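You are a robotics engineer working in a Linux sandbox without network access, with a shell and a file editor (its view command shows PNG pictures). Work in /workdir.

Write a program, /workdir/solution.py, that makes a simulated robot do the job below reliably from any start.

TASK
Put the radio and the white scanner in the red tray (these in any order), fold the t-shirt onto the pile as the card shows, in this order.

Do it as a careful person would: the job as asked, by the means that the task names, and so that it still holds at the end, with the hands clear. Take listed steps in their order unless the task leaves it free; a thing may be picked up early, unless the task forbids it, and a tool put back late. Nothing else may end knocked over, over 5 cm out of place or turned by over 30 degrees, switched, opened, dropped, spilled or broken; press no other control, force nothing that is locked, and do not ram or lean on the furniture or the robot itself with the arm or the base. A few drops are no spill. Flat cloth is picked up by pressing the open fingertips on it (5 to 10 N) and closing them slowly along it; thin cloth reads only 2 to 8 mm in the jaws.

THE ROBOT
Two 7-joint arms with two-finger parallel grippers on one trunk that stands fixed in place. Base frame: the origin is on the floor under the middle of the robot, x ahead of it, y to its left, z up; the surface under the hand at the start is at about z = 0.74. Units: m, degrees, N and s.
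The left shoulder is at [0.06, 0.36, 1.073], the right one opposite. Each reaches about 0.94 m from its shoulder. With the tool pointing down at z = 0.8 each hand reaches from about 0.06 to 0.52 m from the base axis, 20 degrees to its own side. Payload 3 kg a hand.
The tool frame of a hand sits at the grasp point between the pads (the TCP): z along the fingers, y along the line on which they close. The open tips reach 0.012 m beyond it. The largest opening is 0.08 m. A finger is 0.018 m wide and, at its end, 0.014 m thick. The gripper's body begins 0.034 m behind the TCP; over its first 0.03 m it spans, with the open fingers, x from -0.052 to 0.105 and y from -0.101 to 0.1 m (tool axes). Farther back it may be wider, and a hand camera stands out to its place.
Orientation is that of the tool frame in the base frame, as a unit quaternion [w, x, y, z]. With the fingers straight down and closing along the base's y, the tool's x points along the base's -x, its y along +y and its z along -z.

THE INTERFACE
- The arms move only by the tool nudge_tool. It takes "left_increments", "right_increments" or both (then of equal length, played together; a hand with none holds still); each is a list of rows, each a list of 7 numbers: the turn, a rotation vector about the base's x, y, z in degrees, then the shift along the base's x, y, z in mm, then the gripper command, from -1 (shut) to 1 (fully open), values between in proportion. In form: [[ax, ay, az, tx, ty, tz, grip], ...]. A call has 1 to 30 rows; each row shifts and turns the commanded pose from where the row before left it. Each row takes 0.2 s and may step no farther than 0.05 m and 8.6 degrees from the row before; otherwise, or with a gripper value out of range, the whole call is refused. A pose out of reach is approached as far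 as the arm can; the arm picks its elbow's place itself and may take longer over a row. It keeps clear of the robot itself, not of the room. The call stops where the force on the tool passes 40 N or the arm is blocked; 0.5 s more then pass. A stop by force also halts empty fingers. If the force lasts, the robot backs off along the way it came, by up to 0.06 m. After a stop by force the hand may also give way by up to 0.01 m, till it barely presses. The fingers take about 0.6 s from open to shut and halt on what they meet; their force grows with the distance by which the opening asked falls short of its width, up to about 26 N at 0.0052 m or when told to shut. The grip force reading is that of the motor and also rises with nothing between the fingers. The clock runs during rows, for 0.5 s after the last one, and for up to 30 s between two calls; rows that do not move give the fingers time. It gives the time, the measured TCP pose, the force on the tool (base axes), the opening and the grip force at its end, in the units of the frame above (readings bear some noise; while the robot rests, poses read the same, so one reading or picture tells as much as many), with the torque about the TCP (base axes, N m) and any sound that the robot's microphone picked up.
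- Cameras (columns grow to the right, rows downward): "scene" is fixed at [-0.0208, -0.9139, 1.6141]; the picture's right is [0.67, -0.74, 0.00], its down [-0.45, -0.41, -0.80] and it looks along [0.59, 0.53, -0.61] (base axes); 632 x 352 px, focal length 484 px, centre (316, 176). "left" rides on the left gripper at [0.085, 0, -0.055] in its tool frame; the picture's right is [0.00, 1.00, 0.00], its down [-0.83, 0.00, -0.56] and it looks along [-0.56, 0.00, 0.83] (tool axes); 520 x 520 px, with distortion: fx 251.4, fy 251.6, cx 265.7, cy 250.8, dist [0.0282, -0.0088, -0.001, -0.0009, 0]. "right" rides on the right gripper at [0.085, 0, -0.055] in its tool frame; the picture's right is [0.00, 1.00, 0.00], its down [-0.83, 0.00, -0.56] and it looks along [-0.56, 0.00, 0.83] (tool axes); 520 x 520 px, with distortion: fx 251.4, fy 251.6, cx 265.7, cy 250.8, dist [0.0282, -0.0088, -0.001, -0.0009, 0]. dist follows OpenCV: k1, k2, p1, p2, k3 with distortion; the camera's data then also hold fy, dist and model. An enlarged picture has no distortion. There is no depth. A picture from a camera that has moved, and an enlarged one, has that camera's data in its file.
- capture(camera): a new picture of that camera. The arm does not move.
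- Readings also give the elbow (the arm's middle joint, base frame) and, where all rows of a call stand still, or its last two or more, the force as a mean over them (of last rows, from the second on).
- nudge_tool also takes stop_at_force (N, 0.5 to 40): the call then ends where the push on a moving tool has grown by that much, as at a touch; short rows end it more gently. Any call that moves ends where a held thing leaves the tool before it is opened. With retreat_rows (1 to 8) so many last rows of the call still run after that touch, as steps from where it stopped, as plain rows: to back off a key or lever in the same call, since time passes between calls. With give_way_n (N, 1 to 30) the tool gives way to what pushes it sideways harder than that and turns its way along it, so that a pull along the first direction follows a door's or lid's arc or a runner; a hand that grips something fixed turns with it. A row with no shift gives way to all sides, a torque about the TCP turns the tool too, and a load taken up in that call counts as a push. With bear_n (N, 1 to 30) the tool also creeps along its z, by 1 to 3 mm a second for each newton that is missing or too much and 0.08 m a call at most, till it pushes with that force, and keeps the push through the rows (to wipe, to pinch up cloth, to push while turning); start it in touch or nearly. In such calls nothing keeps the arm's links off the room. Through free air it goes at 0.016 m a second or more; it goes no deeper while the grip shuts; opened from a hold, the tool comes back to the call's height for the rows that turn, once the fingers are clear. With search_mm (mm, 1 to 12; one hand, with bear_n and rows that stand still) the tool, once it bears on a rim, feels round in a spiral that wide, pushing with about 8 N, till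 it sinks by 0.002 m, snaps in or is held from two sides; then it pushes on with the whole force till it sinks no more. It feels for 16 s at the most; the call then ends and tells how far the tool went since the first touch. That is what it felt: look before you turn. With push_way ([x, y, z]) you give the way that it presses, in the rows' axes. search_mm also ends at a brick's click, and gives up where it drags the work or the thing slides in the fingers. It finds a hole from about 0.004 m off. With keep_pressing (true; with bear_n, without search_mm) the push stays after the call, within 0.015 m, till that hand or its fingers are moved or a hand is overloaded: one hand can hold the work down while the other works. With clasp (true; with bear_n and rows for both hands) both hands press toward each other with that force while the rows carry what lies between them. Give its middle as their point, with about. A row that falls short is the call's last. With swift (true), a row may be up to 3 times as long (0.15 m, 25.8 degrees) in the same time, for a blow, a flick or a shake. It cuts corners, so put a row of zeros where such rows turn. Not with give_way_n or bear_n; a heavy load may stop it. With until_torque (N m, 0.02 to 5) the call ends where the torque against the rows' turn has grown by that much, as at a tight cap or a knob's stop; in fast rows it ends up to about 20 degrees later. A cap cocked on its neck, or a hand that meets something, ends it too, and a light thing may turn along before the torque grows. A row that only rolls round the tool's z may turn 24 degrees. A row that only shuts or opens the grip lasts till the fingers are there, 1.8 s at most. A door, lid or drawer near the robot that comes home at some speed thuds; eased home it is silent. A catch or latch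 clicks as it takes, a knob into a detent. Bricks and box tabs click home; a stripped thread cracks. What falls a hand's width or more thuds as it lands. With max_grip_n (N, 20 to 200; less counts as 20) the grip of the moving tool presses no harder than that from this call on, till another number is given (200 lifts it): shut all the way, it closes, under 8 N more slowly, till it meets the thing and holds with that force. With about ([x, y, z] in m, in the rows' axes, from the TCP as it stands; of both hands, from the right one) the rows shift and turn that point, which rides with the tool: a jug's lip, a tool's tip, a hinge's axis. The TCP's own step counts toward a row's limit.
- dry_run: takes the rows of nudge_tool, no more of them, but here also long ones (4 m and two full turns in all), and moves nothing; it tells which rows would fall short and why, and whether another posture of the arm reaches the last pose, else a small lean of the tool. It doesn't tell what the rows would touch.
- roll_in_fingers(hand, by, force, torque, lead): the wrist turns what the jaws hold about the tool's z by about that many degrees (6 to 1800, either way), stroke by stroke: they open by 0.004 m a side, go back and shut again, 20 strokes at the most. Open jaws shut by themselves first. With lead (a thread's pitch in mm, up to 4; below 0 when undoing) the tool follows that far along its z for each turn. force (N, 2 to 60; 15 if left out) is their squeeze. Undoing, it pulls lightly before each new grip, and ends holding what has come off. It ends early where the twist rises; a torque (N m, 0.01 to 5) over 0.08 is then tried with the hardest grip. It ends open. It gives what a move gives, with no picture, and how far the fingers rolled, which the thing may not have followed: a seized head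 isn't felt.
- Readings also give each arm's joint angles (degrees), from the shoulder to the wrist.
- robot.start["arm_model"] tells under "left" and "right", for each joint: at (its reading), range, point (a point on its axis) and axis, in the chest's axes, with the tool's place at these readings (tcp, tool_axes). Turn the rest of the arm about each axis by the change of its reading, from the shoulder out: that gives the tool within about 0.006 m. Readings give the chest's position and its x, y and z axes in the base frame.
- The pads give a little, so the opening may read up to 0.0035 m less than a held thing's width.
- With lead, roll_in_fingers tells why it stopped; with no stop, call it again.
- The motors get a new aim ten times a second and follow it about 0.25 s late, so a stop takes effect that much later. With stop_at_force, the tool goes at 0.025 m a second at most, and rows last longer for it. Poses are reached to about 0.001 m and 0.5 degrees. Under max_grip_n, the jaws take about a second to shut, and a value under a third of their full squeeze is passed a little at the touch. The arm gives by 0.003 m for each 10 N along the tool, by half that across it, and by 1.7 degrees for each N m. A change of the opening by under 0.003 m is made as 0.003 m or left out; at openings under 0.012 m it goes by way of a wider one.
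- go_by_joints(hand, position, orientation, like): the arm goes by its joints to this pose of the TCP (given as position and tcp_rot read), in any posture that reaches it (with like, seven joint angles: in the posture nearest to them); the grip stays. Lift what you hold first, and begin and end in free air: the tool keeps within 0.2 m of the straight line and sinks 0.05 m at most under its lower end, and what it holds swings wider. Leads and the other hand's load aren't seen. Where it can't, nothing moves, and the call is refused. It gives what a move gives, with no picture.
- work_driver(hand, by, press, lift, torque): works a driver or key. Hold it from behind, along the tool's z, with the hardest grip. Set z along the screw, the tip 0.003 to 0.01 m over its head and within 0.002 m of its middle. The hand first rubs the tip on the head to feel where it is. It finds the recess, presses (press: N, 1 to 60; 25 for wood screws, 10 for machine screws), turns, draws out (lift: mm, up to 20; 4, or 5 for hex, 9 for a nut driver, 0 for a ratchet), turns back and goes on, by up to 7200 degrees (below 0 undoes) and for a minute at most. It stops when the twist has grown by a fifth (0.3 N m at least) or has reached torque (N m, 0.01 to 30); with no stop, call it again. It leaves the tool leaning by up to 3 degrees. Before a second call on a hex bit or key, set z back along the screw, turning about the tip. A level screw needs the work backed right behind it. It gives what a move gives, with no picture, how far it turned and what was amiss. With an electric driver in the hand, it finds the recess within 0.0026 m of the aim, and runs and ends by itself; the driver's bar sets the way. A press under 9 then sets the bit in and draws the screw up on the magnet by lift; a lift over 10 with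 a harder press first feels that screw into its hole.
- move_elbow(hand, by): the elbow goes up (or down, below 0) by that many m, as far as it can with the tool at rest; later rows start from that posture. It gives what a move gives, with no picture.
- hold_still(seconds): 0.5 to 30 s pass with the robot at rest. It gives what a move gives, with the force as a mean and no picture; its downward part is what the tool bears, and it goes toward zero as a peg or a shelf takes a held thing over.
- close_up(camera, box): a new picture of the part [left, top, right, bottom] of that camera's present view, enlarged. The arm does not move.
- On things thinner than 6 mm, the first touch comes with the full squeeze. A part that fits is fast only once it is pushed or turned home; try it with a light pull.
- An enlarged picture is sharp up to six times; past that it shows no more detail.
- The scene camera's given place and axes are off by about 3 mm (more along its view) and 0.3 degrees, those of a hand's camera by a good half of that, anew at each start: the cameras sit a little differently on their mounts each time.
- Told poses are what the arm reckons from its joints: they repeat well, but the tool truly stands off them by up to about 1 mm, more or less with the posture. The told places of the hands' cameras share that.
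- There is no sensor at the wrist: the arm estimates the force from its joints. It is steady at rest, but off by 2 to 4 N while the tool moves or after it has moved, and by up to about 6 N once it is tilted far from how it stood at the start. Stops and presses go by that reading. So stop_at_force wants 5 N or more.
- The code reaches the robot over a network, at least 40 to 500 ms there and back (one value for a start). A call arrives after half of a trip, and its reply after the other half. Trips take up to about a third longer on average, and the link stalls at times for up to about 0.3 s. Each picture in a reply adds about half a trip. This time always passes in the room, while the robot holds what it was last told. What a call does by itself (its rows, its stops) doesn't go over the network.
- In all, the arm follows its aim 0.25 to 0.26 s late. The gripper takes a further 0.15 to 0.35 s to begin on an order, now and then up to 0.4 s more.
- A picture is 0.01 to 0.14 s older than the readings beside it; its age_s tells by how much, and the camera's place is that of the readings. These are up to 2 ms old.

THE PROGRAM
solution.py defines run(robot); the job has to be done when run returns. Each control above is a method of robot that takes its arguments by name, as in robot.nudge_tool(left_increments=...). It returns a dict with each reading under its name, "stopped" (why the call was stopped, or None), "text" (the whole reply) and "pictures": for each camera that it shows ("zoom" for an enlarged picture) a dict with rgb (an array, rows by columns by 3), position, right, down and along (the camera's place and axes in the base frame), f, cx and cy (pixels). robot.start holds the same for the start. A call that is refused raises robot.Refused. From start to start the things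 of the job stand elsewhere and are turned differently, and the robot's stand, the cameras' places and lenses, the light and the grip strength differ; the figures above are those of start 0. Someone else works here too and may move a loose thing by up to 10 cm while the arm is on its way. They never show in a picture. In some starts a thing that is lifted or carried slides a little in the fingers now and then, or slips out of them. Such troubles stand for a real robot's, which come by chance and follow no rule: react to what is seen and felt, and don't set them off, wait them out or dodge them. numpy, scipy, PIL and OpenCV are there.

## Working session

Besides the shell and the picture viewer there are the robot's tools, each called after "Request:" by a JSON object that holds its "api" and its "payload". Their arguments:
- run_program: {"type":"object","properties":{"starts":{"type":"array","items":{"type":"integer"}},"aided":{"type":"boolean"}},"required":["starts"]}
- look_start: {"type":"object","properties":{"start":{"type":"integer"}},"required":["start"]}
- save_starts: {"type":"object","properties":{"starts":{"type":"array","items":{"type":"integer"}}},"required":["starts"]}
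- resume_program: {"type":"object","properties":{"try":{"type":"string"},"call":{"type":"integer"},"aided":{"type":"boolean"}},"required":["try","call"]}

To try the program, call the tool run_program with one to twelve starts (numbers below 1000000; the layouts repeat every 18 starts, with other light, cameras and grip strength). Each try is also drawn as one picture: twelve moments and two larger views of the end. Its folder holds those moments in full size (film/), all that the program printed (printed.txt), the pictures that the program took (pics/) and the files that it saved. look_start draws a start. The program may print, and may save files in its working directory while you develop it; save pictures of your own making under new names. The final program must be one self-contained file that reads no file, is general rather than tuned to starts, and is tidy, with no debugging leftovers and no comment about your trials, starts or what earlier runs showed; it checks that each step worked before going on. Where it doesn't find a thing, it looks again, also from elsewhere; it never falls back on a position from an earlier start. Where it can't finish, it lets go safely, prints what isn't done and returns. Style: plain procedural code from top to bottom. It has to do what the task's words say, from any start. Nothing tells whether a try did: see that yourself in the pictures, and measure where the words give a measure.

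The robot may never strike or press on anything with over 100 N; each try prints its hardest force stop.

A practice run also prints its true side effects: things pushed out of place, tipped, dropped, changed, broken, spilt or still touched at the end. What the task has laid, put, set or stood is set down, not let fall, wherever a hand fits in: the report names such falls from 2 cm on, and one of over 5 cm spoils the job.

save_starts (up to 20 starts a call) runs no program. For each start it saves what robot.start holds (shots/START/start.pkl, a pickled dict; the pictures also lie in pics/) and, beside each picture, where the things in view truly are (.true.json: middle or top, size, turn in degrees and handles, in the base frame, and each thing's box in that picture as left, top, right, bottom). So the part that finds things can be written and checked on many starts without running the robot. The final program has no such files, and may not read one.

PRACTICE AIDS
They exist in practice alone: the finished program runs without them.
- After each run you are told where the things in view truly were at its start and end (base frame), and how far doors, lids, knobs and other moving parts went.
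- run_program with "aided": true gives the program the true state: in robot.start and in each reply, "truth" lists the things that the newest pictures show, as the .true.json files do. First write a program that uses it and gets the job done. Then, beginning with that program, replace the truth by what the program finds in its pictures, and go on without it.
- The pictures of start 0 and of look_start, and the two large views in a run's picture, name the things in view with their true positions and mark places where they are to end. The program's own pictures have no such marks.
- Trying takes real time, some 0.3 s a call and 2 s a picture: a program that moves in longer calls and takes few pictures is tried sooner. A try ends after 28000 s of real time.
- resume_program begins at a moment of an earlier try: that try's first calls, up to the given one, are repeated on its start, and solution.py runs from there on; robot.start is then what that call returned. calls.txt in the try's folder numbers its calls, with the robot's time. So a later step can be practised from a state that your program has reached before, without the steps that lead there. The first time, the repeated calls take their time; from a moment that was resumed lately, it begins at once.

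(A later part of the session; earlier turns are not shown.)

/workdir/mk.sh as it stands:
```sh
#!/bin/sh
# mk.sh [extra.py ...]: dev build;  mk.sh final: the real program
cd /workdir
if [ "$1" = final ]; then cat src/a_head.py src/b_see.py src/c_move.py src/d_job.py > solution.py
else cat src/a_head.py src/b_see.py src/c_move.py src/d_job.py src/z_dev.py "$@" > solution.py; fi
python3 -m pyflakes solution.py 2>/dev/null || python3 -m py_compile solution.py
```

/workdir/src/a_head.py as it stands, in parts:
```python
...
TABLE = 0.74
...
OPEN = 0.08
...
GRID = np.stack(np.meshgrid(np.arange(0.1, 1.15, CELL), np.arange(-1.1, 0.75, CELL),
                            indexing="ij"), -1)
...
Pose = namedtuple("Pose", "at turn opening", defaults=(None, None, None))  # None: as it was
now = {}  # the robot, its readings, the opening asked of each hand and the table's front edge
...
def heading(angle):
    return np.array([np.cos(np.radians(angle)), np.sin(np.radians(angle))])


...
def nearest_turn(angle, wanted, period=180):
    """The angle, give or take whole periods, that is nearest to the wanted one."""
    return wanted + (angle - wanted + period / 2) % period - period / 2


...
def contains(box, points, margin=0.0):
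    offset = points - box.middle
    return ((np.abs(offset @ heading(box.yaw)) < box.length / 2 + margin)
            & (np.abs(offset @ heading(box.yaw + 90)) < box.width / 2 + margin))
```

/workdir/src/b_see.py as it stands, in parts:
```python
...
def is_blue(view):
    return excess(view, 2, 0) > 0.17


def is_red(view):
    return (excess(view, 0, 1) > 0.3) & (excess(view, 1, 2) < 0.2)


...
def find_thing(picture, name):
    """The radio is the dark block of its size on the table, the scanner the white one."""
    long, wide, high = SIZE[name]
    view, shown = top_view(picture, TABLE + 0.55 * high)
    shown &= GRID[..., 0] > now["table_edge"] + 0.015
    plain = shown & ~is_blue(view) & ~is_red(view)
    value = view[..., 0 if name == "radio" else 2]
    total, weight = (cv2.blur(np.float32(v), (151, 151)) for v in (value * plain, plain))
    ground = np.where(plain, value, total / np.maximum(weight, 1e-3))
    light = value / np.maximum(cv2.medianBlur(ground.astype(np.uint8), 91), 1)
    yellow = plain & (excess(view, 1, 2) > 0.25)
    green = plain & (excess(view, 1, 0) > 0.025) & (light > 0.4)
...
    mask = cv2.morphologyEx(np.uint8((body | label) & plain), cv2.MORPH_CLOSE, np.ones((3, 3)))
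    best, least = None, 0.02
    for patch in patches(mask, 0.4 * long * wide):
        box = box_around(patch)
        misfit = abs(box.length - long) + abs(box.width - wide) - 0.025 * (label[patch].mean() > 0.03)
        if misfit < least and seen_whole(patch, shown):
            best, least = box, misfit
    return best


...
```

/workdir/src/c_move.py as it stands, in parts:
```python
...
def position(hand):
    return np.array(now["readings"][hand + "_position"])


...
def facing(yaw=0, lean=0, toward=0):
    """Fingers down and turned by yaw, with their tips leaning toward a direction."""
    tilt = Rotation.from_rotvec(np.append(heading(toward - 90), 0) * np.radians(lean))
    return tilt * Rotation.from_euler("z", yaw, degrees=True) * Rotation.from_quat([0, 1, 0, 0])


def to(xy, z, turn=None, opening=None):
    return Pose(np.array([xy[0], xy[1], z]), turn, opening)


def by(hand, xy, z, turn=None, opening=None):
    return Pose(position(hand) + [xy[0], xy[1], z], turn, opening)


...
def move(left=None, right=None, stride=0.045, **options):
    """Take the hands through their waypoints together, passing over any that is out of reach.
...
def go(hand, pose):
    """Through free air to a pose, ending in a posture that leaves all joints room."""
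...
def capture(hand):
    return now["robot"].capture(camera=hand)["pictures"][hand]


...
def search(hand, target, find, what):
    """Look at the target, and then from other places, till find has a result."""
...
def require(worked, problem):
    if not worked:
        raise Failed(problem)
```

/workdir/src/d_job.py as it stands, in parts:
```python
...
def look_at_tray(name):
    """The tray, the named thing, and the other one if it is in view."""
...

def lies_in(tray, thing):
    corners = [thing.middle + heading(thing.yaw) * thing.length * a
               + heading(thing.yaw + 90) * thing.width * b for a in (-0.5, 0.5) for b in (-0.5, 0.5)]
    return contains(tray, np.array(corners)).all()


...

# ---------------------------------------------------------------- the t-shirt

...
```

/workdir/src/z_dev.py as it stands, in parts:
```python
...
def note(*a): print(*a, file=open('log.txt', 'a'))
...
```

```bash
cd /workdir && python3 - <<'E'
s=open('src/b_see.py').read()
s=s.replace('''    shown &= GRID[..., 0] > now["table_edge"] + 0.015
    plain = shown & ~is_blue(view) & ~is_red(view)
''','''    plain = shown & (GRID[..., 0] > now["table_edge"] + 0.015) & ~is_blue(view) & ~is_red(view)
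''')
open('src/b_see.py','w').write(s)
s=open('src/d_job.py').read()
old=s[s.index('def lies_in'):s.index('# ---------------------------------------------------------------- the t-shirt')]
new='''def lies_in(tray, thing, name, margin):
    """Whether all four corners of the thing are so far inside the tray's outline."""
    along, across = heading(thing.yaw) * SIZE[name][0], heading(thing.yaw + 90) * SIZE[name][1]
    corners = [thing.middle + a * along + b * across for a in (-0.5, 0.5) for b in (-0.5, 0.5)]
    return contains(tray, np.array(corners), -margin).all()


def holds_thing():
    return now["opening"]["left"] == 0 and now["readings"]["left_opening"] > 0.015


def pick_up(name, thing):
    """Grip the thing, unless a last look from just above shows that it has been moved."""
    yaw = nearest_turn(thing.yaw, -60)
    go("left", to(thing.middle, 0.9, facing(yaw)))
    thing = find_thing(capture("left"), name)
    if thing is None:
        return False
    move(left=[to(thing.middle, TABLE + 0.075, facing(nearest_turn(thing.yaw, yaw)))])
    seen = find_thing(capture("left"), name)
    if seen is None or not contains(thing._replace(length=0.05, width=0.016), seen.middle):
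        return False
    if move(left=[Pose(opening=SIZE[name][1] + 0.024), to(thing.middle, TABLE + 0.017)],
            stop_at_force=10):
        move(left=[Pose(opening=0)])
    return holds_thing()


def stow(name):
    """Set one thing down in a free half of the tray, carrying it low in case it slips."""
    for tries_left in range(8, -1, -1):
        tray, thing, other = look_at_tray(name)
        if lies_in(tray, thing, name, 0.009 if tries_left > 3 else 0):
            return tray
        require(tries_left, f"the {name} does not get into the tray")
        if other and contains(tray, other.middle):
            side = (tray.middle - other.middle) @ heading(tray.yaw)
        else:
            side = (thing.middle - tray.middle) @ heading(tray.yaw)
        place = tray.middle + heading(tray.yaw) * np.copysign(0.057, side)
        across = facing(nearest_turn(tray.yaw + 90, -90))
        if pick_up(name, thing):
            move(left=[to(position("left"), TABLE + 0.06), to(place, TABLE + 0.06, across)])
            move(left=[Pose()])
        if holds_thing():
            move(left=[to(position("left"), TABLE + 0.021)], stop_at_force=8)
        move(left=[Pose(opening=max(now["readings"]["left_opening"], SIZE[name][1] + 0.014))])
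        move(left=[to(position("left"), 0.83), to(position("left"), 0.92, opening=OPEN)])


'''
open('src/d_job.py','w').write(s.replace(old,new))
E
cat > tmp/x_push.py <<'E'
def main(robot):
    now.update(robot=robot, readings=robot.start, opening={"left": OPEN, "right": OPEN})
    lean, z = [(36,0.759),(30,0.7575),(30,0.7555),(20,0.7555),(15,0.7545),(36,0.7565)][(K//18)%6]
    note('VAR', lean, z)
    def push(pile, goal, lean, z):
        shift = goal.middle - pile.middle
        way = np.sign(shift[1])
        def beside(box, gap, z):
            xy = (box.middle - way * heading(box.yaw + 90) * (pile.width / 2 + 0.014 + gap))
            return to(xy, z, facing(box.yaw + 90, lean, box.yaw + 90 * way), OPEN)
        move(right=[beside(pile, 0.025, 0.95), beside(pile, 0.025, 0.8)])
        move(right=[beside(pile, 0.025, z)], stop_at_force=12)
        arrived = any(move(right=[beside(goal, 0, z)], stop_at_force=20) for _ in range(6))
        move(right=[by("right", [0, -0.025 * way], 0.002), by("right", [0, -0.05 * way], 0.18)])
    for i in range(2):
        home = search("right", [0.5, -0.63], find_pile, "the pile")
        push(home, home._replace(middle=home.middle + [0, -0.13]), lean, z)
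        pile = search("right", home.middle + [0, -0.13], find_pile, "the pile")
        push(pile, home, 0, 0.759)
    home = search("right", [0.5, -0.63], find_pile, "the pile")
E
./mk.sh tmp/x_push.py; python3 -c "print([18*k for k in range(18,24)]+[18*k+9 for k in range(18,24)])"
```

```text
[324, 342, 360, 378, 396, 414, 333, 351, 369, 387, 405, 423]
```

Request:
{"api": "run_program", "payload": {"starts": [324,342,360,378,396,414], "aided": true}}

```text
start 324: the program ran to its end; ended at 86 s after 38 calls; force stops 0; side effects: none; picture: runs/019_start324/film.png
truly, at the start (base frame, m): radio middle [0.536, 0.11, 0.753], turned 100.0 degrees; red tray top [0.52, 0.37, 0.744], turned -90.0 degrees; white scanner middle [0.646, 0.198, 0.751], turned 91.0 degrees; blue t-shirt middle [0.598, -0.207, 0.762], its own corners (two of the hem, then the upper outer ends) [[0.565, -0.283, 0.743], [0.381, -0.166, 0.742], [0.73, 0.066, 0.748], [0.513, -0.348, 0.741]], the middle of its top edge [0.802, -0.24, 0.742], 37% lying open; red tray middle [0.52, 0.37, 0.755], turned -90.0 degrees
truly, at the end (base frame, m): radio middle [0.536, 0.11, 0.753], turned 100.0 degrees; red tray top [0.52, 0.37, 0.744], turned -90.0 degrees; white scanner middle [0.646, 0.198, 0.751], turned 91.0 degrees; blue t-shirt middle [0.598, -0.207, 0.762], its own corners (two of the hem, then the upper outer ends) [[0.565, -0.283, 0.743], [0.381, -0.166, 0.742], [0.73, 0.066, 0.748], [0.513, -0.348, 0.741]], the middle of its top edge [0.802, -0.24, 0.742], 37% lying open; red tray middle [0.52, 0.37, 0.755], turned -90.0 degrees

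start 342: the program ran to its end; ended at 80 s after 28 calls; force stops 0; side effects: none; picture: runs/019_start342/film.png
truly, at the start (base frame, m): radio middle [0.536, 0.109, 0.753], turned 100.0 degrees; red tray top [0.52, 0.37, 0.744], turned -90.0 degrees; white scanner middle [0.646, 0.198, 0.751], turned 91.0 degrees; blue t-shirt middle [0.598, -0.207, 0.762], its own corners (two of the hem, then the upper outer ends) [[0.565, -0.284, 0.743], [0.381, -0.167, 0.742], [0.73, 0.066, 0.748], [0.513, -0.348, 0.741]], the middle of its top edge [0.802, -0.241, 0.742], 37% lying open; red tray middle [0.52, 0.37, 0.755], turned -90.0 degrees
truly, at the end (base frame, m): radio middle [0.536, 0.109, 0.753], turned 100.0 degrees; red tray top [0.52, 0.37, 0.744], turned -90.0 degrees; white scanner middle [0.646, 0.198, 0.751], turned 91.0 degrees; blue t-shirt middle [0.598, -0.207, 0.762], its own corners (two of the hem, then the upper outer ends) [[0.565, -0.284, 0.743], [0.381, -0.167, 0.742], [0.73, 0.066, 0.748], [0.513, -0.348, 0.741]], the middle of its top edge [0.802, -0.241, 0.742], 37% lying open; red tray middle [0.52, 0.37, 0.755], turned -90.0 degrees

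start 360: the program ran to its end; ended at 84 s after 29 calls; force stops 1, the hardest at 40 N; side effects: none; picture: runs/019_start360/film.png
truly, at the start (base frame, m): radio middle [0.536, 0.109, 0.753], turned 100.0 degrees; red tray top [0.52, 0.37, 0.744], turned -90.0 degrees; white scanner middle [0.646, 0.198, 0.751], turned 91.0 degrees; blue t-shirt middle [0.598, -0.207, 0.762], its own corners (two of the hem, then the upper outer ends) [[0.565, -0.284, 0.743], [0.381, -0.167, 0.742], [0.73, 0.066, 0.748], [0.513, -0.348, 0.741]], the middle of its top edge [0.802, -0.241, 0.742], 37% lying open; red tray middle [0.52, 0.37, 0.755], turned -90.0 degrees
truly, at the end (base frame, m): radio middle [0.536, 0.109, 0.753], turned 100.0 degrees; red tray top [0.52, 0.37, 0.744], turned -90.0 degrees; white scanner middle [0.646, 0.198, 0.751], turned 91.0 degrees; blue t-shirt middle [0.598, -0.207, 0.762], its own corners (two of the hem, then the upper outer ends) [[0.565, -0.284, 0.743], [0.381, -0.167, 0.742], [0.73, 0.066, 0.748], [0.513, -0.348, 0.741]], the middle of its top edge [0.802, -0.241, 0.742], 37% lying open; red tray middle [0.52, 0.37, 0.755], turned -90.0 degrees

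start 378: the program ran to its end; ended at 93 s after 28 calls; force stops 0; side effects: none; picture: runs/019_start378/film.png
truly, at the start (base frame, m): radio middle [0.536, 0.11, 0.753], turned 100.0 degrees; red tray top [0.52, 0.37, 0.744], turned -90.0 degrees; white scanner middle [0.646, 0.198, 0.751], turned 91.0 degrees; blue t-shirt middle [0.598, -0.207, 0.762], its own corners (two of the hem, then the upper outer ends) [[0.565, -0.283, 0.743], [0.381, -0.166, 0.742], [0.73, 0.066, 0.748], [0.513, -0.348, 0.741]], the middle of its top edge [0.802, -0.24, 0.742], 37% lying open; red tray middle [0.52, 0.37, 0.755], turned -90.0 degrees
truly, at the end (base frame, m): radio middle [0.536, 0.11, 0.753], turned 100.0 degrees; red tray top [0.52, 0.37, 0.744], turned -90.0 degrees; white scanner middle [0.646, 0.198, 0.751], turned 91.0 degrees; blue t-shirt middle [0.598, -0.207, 0.762], its own corners (two of the hem, then the upper outer ends) [[0.565, -0.283, 0.743], [0.381, -0.166, 0.742], [0.73, 0.066, 0.748], [0.513, -0.348, 0.741]], the middle of its top edge [0.802, -0.24, 0.742], 37% lying open; red tray middle [0.52, 0.37, 0.755], turned -90.0 degrees

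start 396: the program ran to its end; ended at 85 s after 29 calls; force stops 1, the hardest at 40 N; side effects: none; picture: runs/019_start396/film.png
truly, at the start (base frame, m): radio middle [0.536, 0.11, 0.753], turned 100.0 degrees; red tray top [0.52, 0.37, 0.744], turned -90.0 degrees; white scanner middle [0.646, 0.198, 0.751], turned 91.0 degrees; blue t-shirt middle [0.598, -0.207, 0.762], its own corners (two of the hem, then the upper outer ends) [[0.565, -0.283, 0.743], [0.381, -0.166, 0.742], [0.73, 0.066, 0.748], [0.513, -0.348, 0.741]], the middle of its top edge [0.802, -0.24, 0.742], 37% lying open; red tray middle [0.52, 0.37, 0.755], turned -90.0 degrees
truly, at the end (base frame, m): radio middle [0.536, 0.11, 0.753], turned 100.0 degrees; red tray top [0.52, 0.37, 0.744], turned -90.0 degrees; white scanner middle [0.646, 0.198, 0.751], turned 91.0 degrees; blue t-shirt middle [0.598, -0.207, 0.762], its own corners (two of the hem, then the upper outer ends) [[0.565, -0.283, 0.743], [0.381, -0.166, 0.742], [0.73, 0.066, 0.748], [0.513, -0.348, 0.741]], the middle of its top edge [0.802, -0.24, 0.742], 37% lying open; red tray middle [0.52, 0.37, 0.755], turned -90.0 degrees

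start 414: the program ran to its end; ended at 88 s after 28 calls; force stops 0; side effects: none; picture: runs/019_start414/film.png
truly, at the start (base frame, m): radio middle [0.536, 0.109, 0.753], turned 100.0 degrees; red tray top [0.52, 0.37, 0.744], turned -90.0 degrees; white scanner middle [0.646, 0.198, 0.751], turned 91.0 degrees; blue t-shirt middle [0.598, -0.207, 0.762], its own corners (two of the hem, then the upper outer ends) [[0.565, -0.284, 0.743], [0.381, -0.167, 0.742], [0.73, 0.066, 0.748], [0.513, -0.348, 0.741]], the middle of its top edge [0.802, -0.241, 0.742], 37% lying open; red tray middle [0.52, 0.37, 0.755], turned -90.0 degrees
truly, at the end (base frame, m): radio middle [0.536, 0.109, 0.753], turned 100.0 degrees; red tray top [0.52, 0.37, 0.744], turned -90.0 degrees; white scanner middle [0.646, 0.198, 0.751], turned 91.0 degrees; blue t-shirt middle [0.598, -0.207, 0.762], its own corners (two of the hem, then the upper outer ends) [[0.565, -0.284, 0.743], [0.381, -0.167, 0.742], [0.73, 0.066, 0.748], [0.513, -0.348, 0.741]], the middle of its top edge [0.802, -0.241, 0.742], 37% lying open; red tray middle [0.52, 0.37, 0.755], turned -90.0 degrees
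```

```bash
cd /workdir; ls; cat mk.sh; wc -l src/*; grep -e STOP -e find_pile runs/019*/log.txt | cut -c1-250
```

```text
__pycache__
exp.py
exp011.py
fin.py
lib.py
mk.sh
osheet.py
pics
runs
see.py
sheet.py
shots
solution.py
src
st.py
stage.py
start0
tmp
vis.py
#!/bin/sh
# mk.sh [extra.py ...]: dev build;  mk.sh final: the real program
cd /workdir
if [ "$1" = final ]; then cat src/a_head.py src/b_see.py src/c_move.py src/d_job.py > solution.py
else cat src/a_head.py src/b_see.py src/c_move.py src/d_job.py src/z_dev.py "$@" > solution.py; fi
python3 -m pyflakes solution.py 2>/dev/null || python3 -m py_compile solution.py
   86 src/a_head.py
  174 src/b_see.py
  162 src/c_move.py
  315 src/d_job.py
   48 src/z_dev.py
  785 total
runs/019_start324/log.txt:      find_pile() -> ([0.4952, -0.623] -0.4752 0.3552 0.2762)
runs/019_start324/log.txt:  6 main:802/push:798            t=15/9 r [ 0.497 -0.476  0.762] F[-0.5, -0.5, -0.2] o0.0800 STOP stopped in row 2 (right hand): the force on the tool changed by as much as was asked; the commanded pose now lies on the row's
runs/019_start324/log.txt:  7 main:802/push:798            t=17/11 r [ 0.498 -0.488  0.763] F[-1.1, -0.9, -0.8] o0.0800 STOP stopped in row 1 (right hand): the force on the tool changed by as much as was asked; the commanded pose now lies on the row'
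runs/019_start324/log.txt:  8 main:802/push:798            t=18/13 r [ 0.498 -0.498  0.765] F[-1.3, 0.1, -0.5] o0.0800 STOP stopped in row 1 (right hand): the force on the tool changed by as much as was asked; the commanded pose now lies on the row's
runs/019_start324/log.txt:  9 main:802/push:798            t=20/14 r [ 0.498 -0.503  0.765] F[-0.6, -0.5, 0.3] o0.0800 STOP stopped in row 1 (right hand): the force on the tool changed by as much as was asked; the commanded pose now lies on the row's
runs/019_start324/log.txt: 10 main:802/push:798            t=22/15 r [ 0.499 -0.509  0.766] F[-2.2, -0.2, 0.5] o0.0800 STOP stopped in row 1 (right hand): the force on the tool changed by as much as was asked; the commanded pose now lies on the row's
runs/019_start324/log.txt: 11 main:802/push:798            t=23/17 r [ 0.498 -0.516  0.765] F[-0.8, 0.1, -0.6] o0.0800 STOP stopped in row 1 (right hand): the force on the tool changed by as much as was asked; the commanded pose now lies on the row's
runs/019_start324/log.txt:      find_pile() -> ([0.4961, -0.6735] -0.1998 0.3531 0.2787)
runs/019_start324/log.txt:      find_pile() -> ([0.4928, -0.6243] 1.5862 0.3527 0.2744)
runs/019_start324/log.txt: 23 main:802/push:798            t=54/39 r [ 0.489 -0.484  0.76 ] F[-1.0, -1.9, 0.8] o0.0800 STOP stopped in row 2 (right hand): the force on the tool changed by as much as was asked; the commanded pose now lies on the row's
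runs/019_start324/log.txt: 24 main:802/push:798            t=56/41 r [ 0.489 -0.49   0.76 ] F[-1.4, -1.1, 0.0] o0.0800 STOP stopped in row 1 (right hand): the force on the tool changed by as much as was asked; the commanded pose now lies on the row's
runs/019_start324/log.txt: 25 main:802/push:798            t=57/42 r [ 0.489 -0.499  0.76 ] F[-0.8, -0.8, 0.5] o0.0800 STOP stopped in row 1 (right hand): the force on the tool changed by as much as was asked; the commanded pose now lies on the row's
runs/019_start324/log.txt: 26 main:802/push:798            t=59/44 r [ 0.489 -0.511  0.762] F[-1.9, -1.0, -1.3] o0.0800 STOP stopped in row 1 (right hand): the force on the tool changed by as much as was asked; the commanded pose now lies on the row'
runs/019_start324/log.txt: 27 main:802/push:798            t=61/46 r [ 0.489 -0.528  0.762] F[-2.3, -0.7, -0.7] o0.0800 STOP stopped in row 1 (right hand): the force on the tool changed by as much as was asked; the commanded pose now lies on the row'
runs/019_start324/log.txt: 28 main:802/push:798            t=63/47 r [ 0.49  -0.532  0.762] F[-1.6, -0.1, -1.1] o0.0800 STOP stopped in row 1 (right hand): the force on the tool changed by as much as was asked; the commanded pose now lies on the row'
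runs/019_start324/log.txt:      find_pile() -> ([0.4961, -0.6899] 2.1963 0.3520 0.2742)
runs/019_start324/log.txt:      find_pile() -> ([0.4931, -0.6239] 3.0391 0.3531 0.2745)
runs/019_start342/log.txt:      find_pile() -> ([0.4957, -0.6228] -0.6055 0.3523 0.2745)
runs/019_start342/log.txt:      find_pile() -> ([0.4972, -0.7596] 1.0927 0.3533 0.2756)
runs/019_start342/log.txt:      find_pile() -> ([0.4938, -0.6216] 1.3397 0.3507 0.2720)
runs/019_start342/log.txt:      find_pile() -> ([0.4965, -0.7518] 1.6224 0.3505 0.2736)
runs/019_start342/log.txt:      find_pile() -> ([0.4924, -0.619] 3.1322 0.3501 0.2724)
runs/019_start360/log.txt:      find_pile() -> ([0.4952, -0.627] -0.4626 0.3515 0.2745)
runs/019_start360/log.txt:      find_pile() -> ([0.4949, -0.7691] 0.9426 0.3526 0.2763)
runs/019_start360/log.txt:      find_pile() -> ([0.4916, -0.6314] 1.6452 0.3511 0.2723)
runs/019_start360/log.txt: 18 main:802/push:798            t=54/46 r [ 0.486 -0.532  0.756] F[1.6, 0.6, -1.0] o0.0800 STOP stopped in row 3 (right hand): the force on the tool passed its limit at 40 N (the readings are from after the stop); the comma
runs/019_start360/log.txt:      find_pile() -> ([0.4952, -0.7666] 2.5107 0.3516 0.2745)
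runs/019_start360/log.txt:      find_pile() -> ([0.4873, -0.6341] 4.0695 0.3506 0.2725)
runs/019_start378/log.txt:      find_pile() -> ([0.4967, -0.6263] -0.3060 0.3513 0.2744)
runs/019_start378/log.txt:      find_pile() -> ([0.4968, -0.7669] 1.1737 0.3530 0.2768)
runs/019_start378/log.txt:      find_pile() -> ([0.4917, -0.6294] 1.6653 0.3513 0.2723)
runs/019_start378/log.txt:      find_pile() -> ([0.4957, -0.764] 2.2346 0.3503 0.2742)
runs/019_start378/log.txt:      find_pile() -> ([0.4894, -0.6318] 3.7628 0.3507 0.2722)
runs/019_start396/log.txt:      find_pile() -> ([0.4975, -0.6264] -0.6249 0.3507 0.2734)
runs/019_start396/log.txt:      find_pile() -> ([0.4945, -0.7662] 0.1997 0.3514 0.2751)
runs/019_start396/log.txt:      find_pile() -> ([0.495, -0.63] 0.8954 0.3501 0.2714)
runs/019_start396/log.txt: 18 main:802/push:798            t=52/41 r [ 0.492 -0.464  0.754] F[0.9, 3.4, 3.9] o0.0800 STOP stopped in row 1 (right hand): the force on the tool passed its limit at 40 N (the readings are from after the stop); the comman
runs/019_start396/log.txt:      find_pile() -> ([0.4963, -0.7631] 1.0378 0.3492 0.2735)
runs/019_start396/log.txt:      find_pile() -> ([0.4936, -0.6318] 2.3192 0.3500 0.2715)
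runs/019_start414/log.txt:      find_pile() -> ([0.4957, -0.6278] -0.9003 0.3511 0.2731)
runs/019_start414/log.txt:      find_pile() -> ([0.4951, -0.7727] 0.2500 0.3502 0.2751)
runs/019_start414/log.txt:      find_pile() -> ([0.494, -0.6325] 0.9447 0.3484 0.2715)
runs/019_start414/log.txt:      find_pile() -> ([0.4962, -0.7713] 1.2471 0.3484 0.2741)
runs/019_start414/log.txt:      find_pile() -> ([0.4914, -0.6353] 3.0693 0.3482 0.2713)
```

```bash
cd /workdir; cat src/a_head.py src/b_see.py
```

```text
"""Put the radio and the scanner in the red tray, then fold the t-shirt onto its pile.

The shirt is spread face down across the table, its sides are folded in and its hem
is folded up. Turning it over takes both hands and the left one cannot reach the
pile, so the pile is slid nearer for that step and then slid back to its place.

Lengths are in metres and angles in degrees, in the base frame.
"""

from collections import namedtuple

import cv2
import numpy as np
from scipy.spatial.transform import Rotation
from scipy.stats import theilslopes

TABLE = 0.74
PILE_TOP = TABLE + 0.039
SHOULDER = {"left": np.array([0.06, 0.36]), "right": np.array([0.06, -0.36])}
ASIDE = {"left": np.array([0.45, 0.45]), "right": np.array([0.5, -0.5])}
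EASY_POSTURE = [0, 0, 0, 100, 0, 60, 0]
OPEN = 0.08

# Length, width and height of the two loose things.
SIZE = {"radio": (0.099, 0.048, 0.026), "scanner": (0.076, 0.042, 0.022)}

# The shirt is held by a hem corner and by the sleeve on the same side. These are the
# distances of the two holds from its middle line, and from each other along it.
HEM_HOLD_OUT = 0.223
SLEEVE_HOLD_OUT = 0.275
HOLDS_APART = 0.55
BODY_WIDTH = 0.48
SHIRT_LENGTH = 0.675

# Both hands can work on a folded shirt that ends within these limits.
FOLD_MAX_X = 0.722
FOLD_MAX_Y = 0.14

# Pictures are resampled onto this grid, as if taken from straight above.
CELL = 0.002
GRID = np.stack(np.meshgrid(np.arange(0.1, 1.15, CELL), np.arange(-1.1, 0.75, CELL),
                            indexing="ij"), -1)

Box = namedtuple("Box", "middle yaw length width")
Line = namedtuple("Line", "outward offset")
Corner = namedtuple("Corner", "tip ahead behind")
Pose = namedtuple("Pose", "at turn opening", defaults=(None, None, None))  # None: as it was

now = {}  # the robot, its readings, the opening asked of each hand and the table's front edge


class Failed(Exception):
    """A step did not work and cannot be tried again."""


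# ---------------------------------------------------------------- geometry

def heading(angle):
    return np.array([np.cos(np.radians(angle)), np.sin(np.radians(angle))])


def bearing(vector):
    return np.degrees(np.arctan2(vector[1], vector[0]))


def length(vector):
    return float(np.linalg.norm(vector))


def nearest_turn(angle, wanted, period=180):
    """The angle, give or take whole periods, that is nearest to the wanted one."""
    return wanted + (angle - wanted + period / 2) % period - period / 2


def meet(first, second, first_inset=0.0, second_inset=0.0):
    """The point that lies so far inside each of two edges."""
    return np.linalg.solve([heading(first.outward), heading(second.outward)],
                           [first.offset - first_inset, second.offset - second_inset])


def contains(box, points, margin=0.0):
    offset = points - box.middle
    return ((np.abs(offset @ heading(box.yaw)) < box.length / 2 + margin)
            & (np.abs(offset @ heading(box.yaw + 90)) < box.width / 2 + margin))


# ---------------------------------------------------------------- seeing

def top_view(picture, z):
    """A hand camera's picture on the grid at height z, and which cells it shows."""
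    rays = np.dstack([GRID, np.full(GRID.shape[:2], z)]) - picture["position"]
    depth = np.maximum(rays @ picture["along"], 1e-3)
    x, y = rays @ picture["right"] / depth, rays @ picture["down"] / depth
    k1, k2, p1, p2, k3 = picture["dist"]
    r2 = np.minimum(x * x + y * y, 2.5)
    gain = 1 + k1 * r2 + k2 * r2 ** 2 + k3 * r2 ** 3
    x, y = (x * gain + 2 * p1 * x * y + p2 * (r2 + 2 * x * x),
            y * gain + 2 * p2 * x * y + p1 * (r2 + 2 * y * y))
    column = (picture["f"] * x + picture["cx"]).astype(np.float32)
    row = (picture["fy"] * y + picture["cy"]).astype(np.float32)
    rgb = np.asarray(picture["rgb"], np.float32)
    view = cv2.remap(rgb, column, row, cv2.INTER_LINEAR, borderMode=cv2.BORDER_REPLICATE)
    clear_of_fingers = (y < 0.21) | ((np.abs(x) < 0.25) & (y < 0.65))
    shown = (column > 0) & (column < rgb.shape[1] - 1) & (row > 0) & clear_of_fingers
    return cv2.GaussianBlur(view, (0, 0), 0.8), shown


def excess(view, channel, other):
    return (view[..., channel] - view[..., other]) / (view[..., channel] + view[..., other] + 10)


def is_blue(view):
    return excess(view, 2, 0) > 0.17


def is_red(view):
    return (excess(view, 0, 1) > 0.3) & (excess(view, 1, 2) < 0.2)


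def patches(mask, least_area, smooth=3):
    """The connected parts of a mask, without specks, thin spurs and holes."""
    outlines = cv2.findContours(mask.astype(np.uint8), cv2.RETR_EXTERNAL, cv2.CHAIN_APPROX_NONE)[0]
    filled = cv2.drawContours(np.zeros(mask.shape, np.uint8), outlines, -1, 1, cv2.FILLED)
    filled = cv2.morphologyEx(filled, cv2.MORPH_OPEN, np.ones((smooth, smooth), np.uint8))
    count, labels, stats, _ = cv2.connectedComponentsWithStats(filled)
    return [labels == i for i in range(1, count)
            if stats[i, cv2.CC_STAT_AREA] * CELL ** 2 > least_area]


def seen_whole(patch, shown):
    return not (cv2.dilate(patch.astype(np.uint8), np.ones((5, 5), np.uint8)) & ~shown).any()


def box_around(patch):
    middle, (a, b), angle = cv2.minAreaRect(GRID[patch].astype(np.float32))
    yaw = nearest_turn(angle if a > b else angle + 90, 0)
    return Box(np.array(middle), yaw, max(a, b) + CELL / 2, min(a, b) + CELL / 2)


def outline_side(points, outward):
    """The outermost points on one side, as distances across and along that direction."""
    across = np.floor(points @ heading(outward + 90) / (2 * CELL)).astype(int)
    bins, which = np.unique(across, return_inverse=True)
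    outermost = np.full(len(bins), -np.inf)
    np.maximum.at(outermost, which, points @ heading(outward))
    return (bins + 0.5) * 2 * CELL, outermost + CELL / 2


def edge(points, outward, skip=0.15):
    """The straight line through one side of a patch, skipping that share at each end."""
    across, out = outline_side(points, outward)
    keep = slice(int(len(out) * skip), int(len(out) * (1 - skip)))
    across, out = across[keep], out[keep]
    slope = theilslopes(out, across)[0]
    miss = np.abs(out - slope * across - np.median(out - slope * across))
    good = miss < max(0.004, 1.5 * np.median(miss))
    slope, offset = np.polyfit(across[good], out[good], 1)
    return Line(outward - np.degrees(np.arctan(slope)), offset / np.hypot(1, slope))


def end_part(points, outward, depth):
    out = points @ heading(outward)
    return points[out > out.max() - depth]


def corner(patch, outward):
    """The outermost corner of a patch and the directions of its two sides, or None.

    The side called ahead is the one that follows the corner anticlockwise."""
    cells = max(cv2.findContours(patch.astype(np.uint8), cv2.RETR_EXTERNAL,
                                 cv2.CHAIN_APPROX_NONE)[0], key=len)[:, 0]
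    outline = GRID[cells[:, 1], cells[:, 0]]
    outline = np.roll(outline, -np.argmax(outline @ heading(outward)), axis=0)
    sides = []
    for run_of_cells in (outline[1:60], outline[:-60:-1]):
        reach = np.linalg.norm(run_of_cells - outline[0], axis=1)
        points = run_of_cells[(reach > 0.015) & (reach < 0.09)]
        middle = points.mean(0)
        _, spread, axes = np.linalg.svd(points - middle, full_matrices=False)
        if spread[1] > 0.2 * spread[0]:
            return None
        sides.append((middle, axes[0] * np.sign(axes[0] @ (middle - outline[0]))))
    (start, ahead), (other_start, behind) = sides
    if abs(ahead @ behind) > 0.6:
        return None
    tip = start + ahead * np.linalg.solve(np.array([ahead, -behind]).T, other_start - start)[0]
    return Corner(tip, ahead, behind)


def find_table_edge(picture):
    """The x of the table's front edge: the farthest step in colour across the near view."""
    view, shown = top_view(picture, TABLE)
    near_colour = cv2.dilate((is_blue(view) | is_red(view)).astype(np.uint8), np.ones((11, 11)))
    plain = shown & (near_colour == 0)
    change = np.abs(view[6:] - view[:-6]).sum(-1)
    strength = np.array([np.median(row[both]) if both.sum() > 120 else 0
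                         for row, both in zip(change, plain[6:] & plain[:-6])])
    x = GRID[3:-3, 0, 0]
    steps = x[(strength > 25) & (x < 0.55)]
    if not len(steps):
        return None
    peak = np.abs(x - steps.max() + 0.006) < 0.011
    return np.average(x[peak], weights=strength[peak])


def find_tray(picture):
    view, shown = top_view(picture, TABLE + 0.025)
    for patch in patches(is_red(view) & shown, 0.02):
        box = box_around(patch)
        if seen_whole(patch, shown) and box.length < 0.32:
            return box
    return None


def find_thing(picture, name):
    """The radio is the dark block of its size on the table, the scanner the white one."""
    long, wide, high = SIZE[name]
    view, shown = top_view(picture, TABLE + 0.55 * high)
    plain = shown & (GRID[..., 0] > now["table_edge"] + 0.015) & ~is_blue(view) & ~is_red(view)
    value = view[..., 0 if name == "radio" else 2]
    total, weight = (cv2.blur(np.float32(v), (151, 151)) for v in (value * plain, plain))
    ground = np.where(plain, value, total / np.maximum(weight, 1e-3))
    light = value / np.maximum(cv2.medianBlur(ground.astype(np.uint8), 91), 1)
    yellow = plain & (excess(view, 1, 2) > 0.25)
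    green = plain & (excess(view, 1, 0) > 0.025) & (light > 0.4)
    body, label = ((light < 0.53) & ~yellow, green) if name == "radio" else (light > 1.13, yellow)
    mask = cv2.morphologyEx(np.uint8((body | label) & plain), cv2.MORPH_CLOSE, np.ones((3, 3)))
    best, least = None, 0.02
    for patch in patches(mask, 0.4 * long * wide):
        box = box_around(patch)
        misfit = abs(box.length - long) + abs(box.width - wide) - 0.025 * (label[patch].mean() > 0.03)
        if misfit < least and seen_whole(patch, shown):
            best, least = box, misfit
    return best


def find_pile(picture, z=PILE_TOP - 0.007):
    """The rightmost blue rectangle; its length reaches from the fold to the collar's tips."""
    view, shown = top_view(picture, z)
    for patch in sorted(patches(is_blue(view) & shown, 0.06), key=lambda p: GRID[p][:, 1].mean()):
        points, box = GRID[patch], box_around(patch)
        if not seen_whole(patch, shown) or len(points) * CELL ** 2 < 0.8 * box.length * box.width:
            continue
        yaw = np.mean([edge(points, box.yaw + side).outward - side for side in (90, 180, 270)])
        left, near, right = (edge(points, yaw + side) for side in (90, 180, 270))
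        long = (points @ heading(yaw)).max() - meet(near, left) @ heading(yaw)
        ends = meet(near, left, long / 2), meet(near, right, long / 2)
        return Box(np.mean(ends, 0), yaw, long, length(ends[0] - ends[1]))
    return None


def find_shirt(picture, pile, z=TABLE + 0.003):
    """The largest blue patch beside the pile, if all of it is in view."""
    view, shown = top_view(picture, z)
    beside = (GRID - pile.middle) @ heading(pile.yaw + 90) > pile.width / 2 + 0.012
    found = patches(is_blue(view) & shown & beside, 0.06)
    patch = max(found, key=np.sum) if found else None
    return patch if found and seen_whole(patch, shown) else None
```

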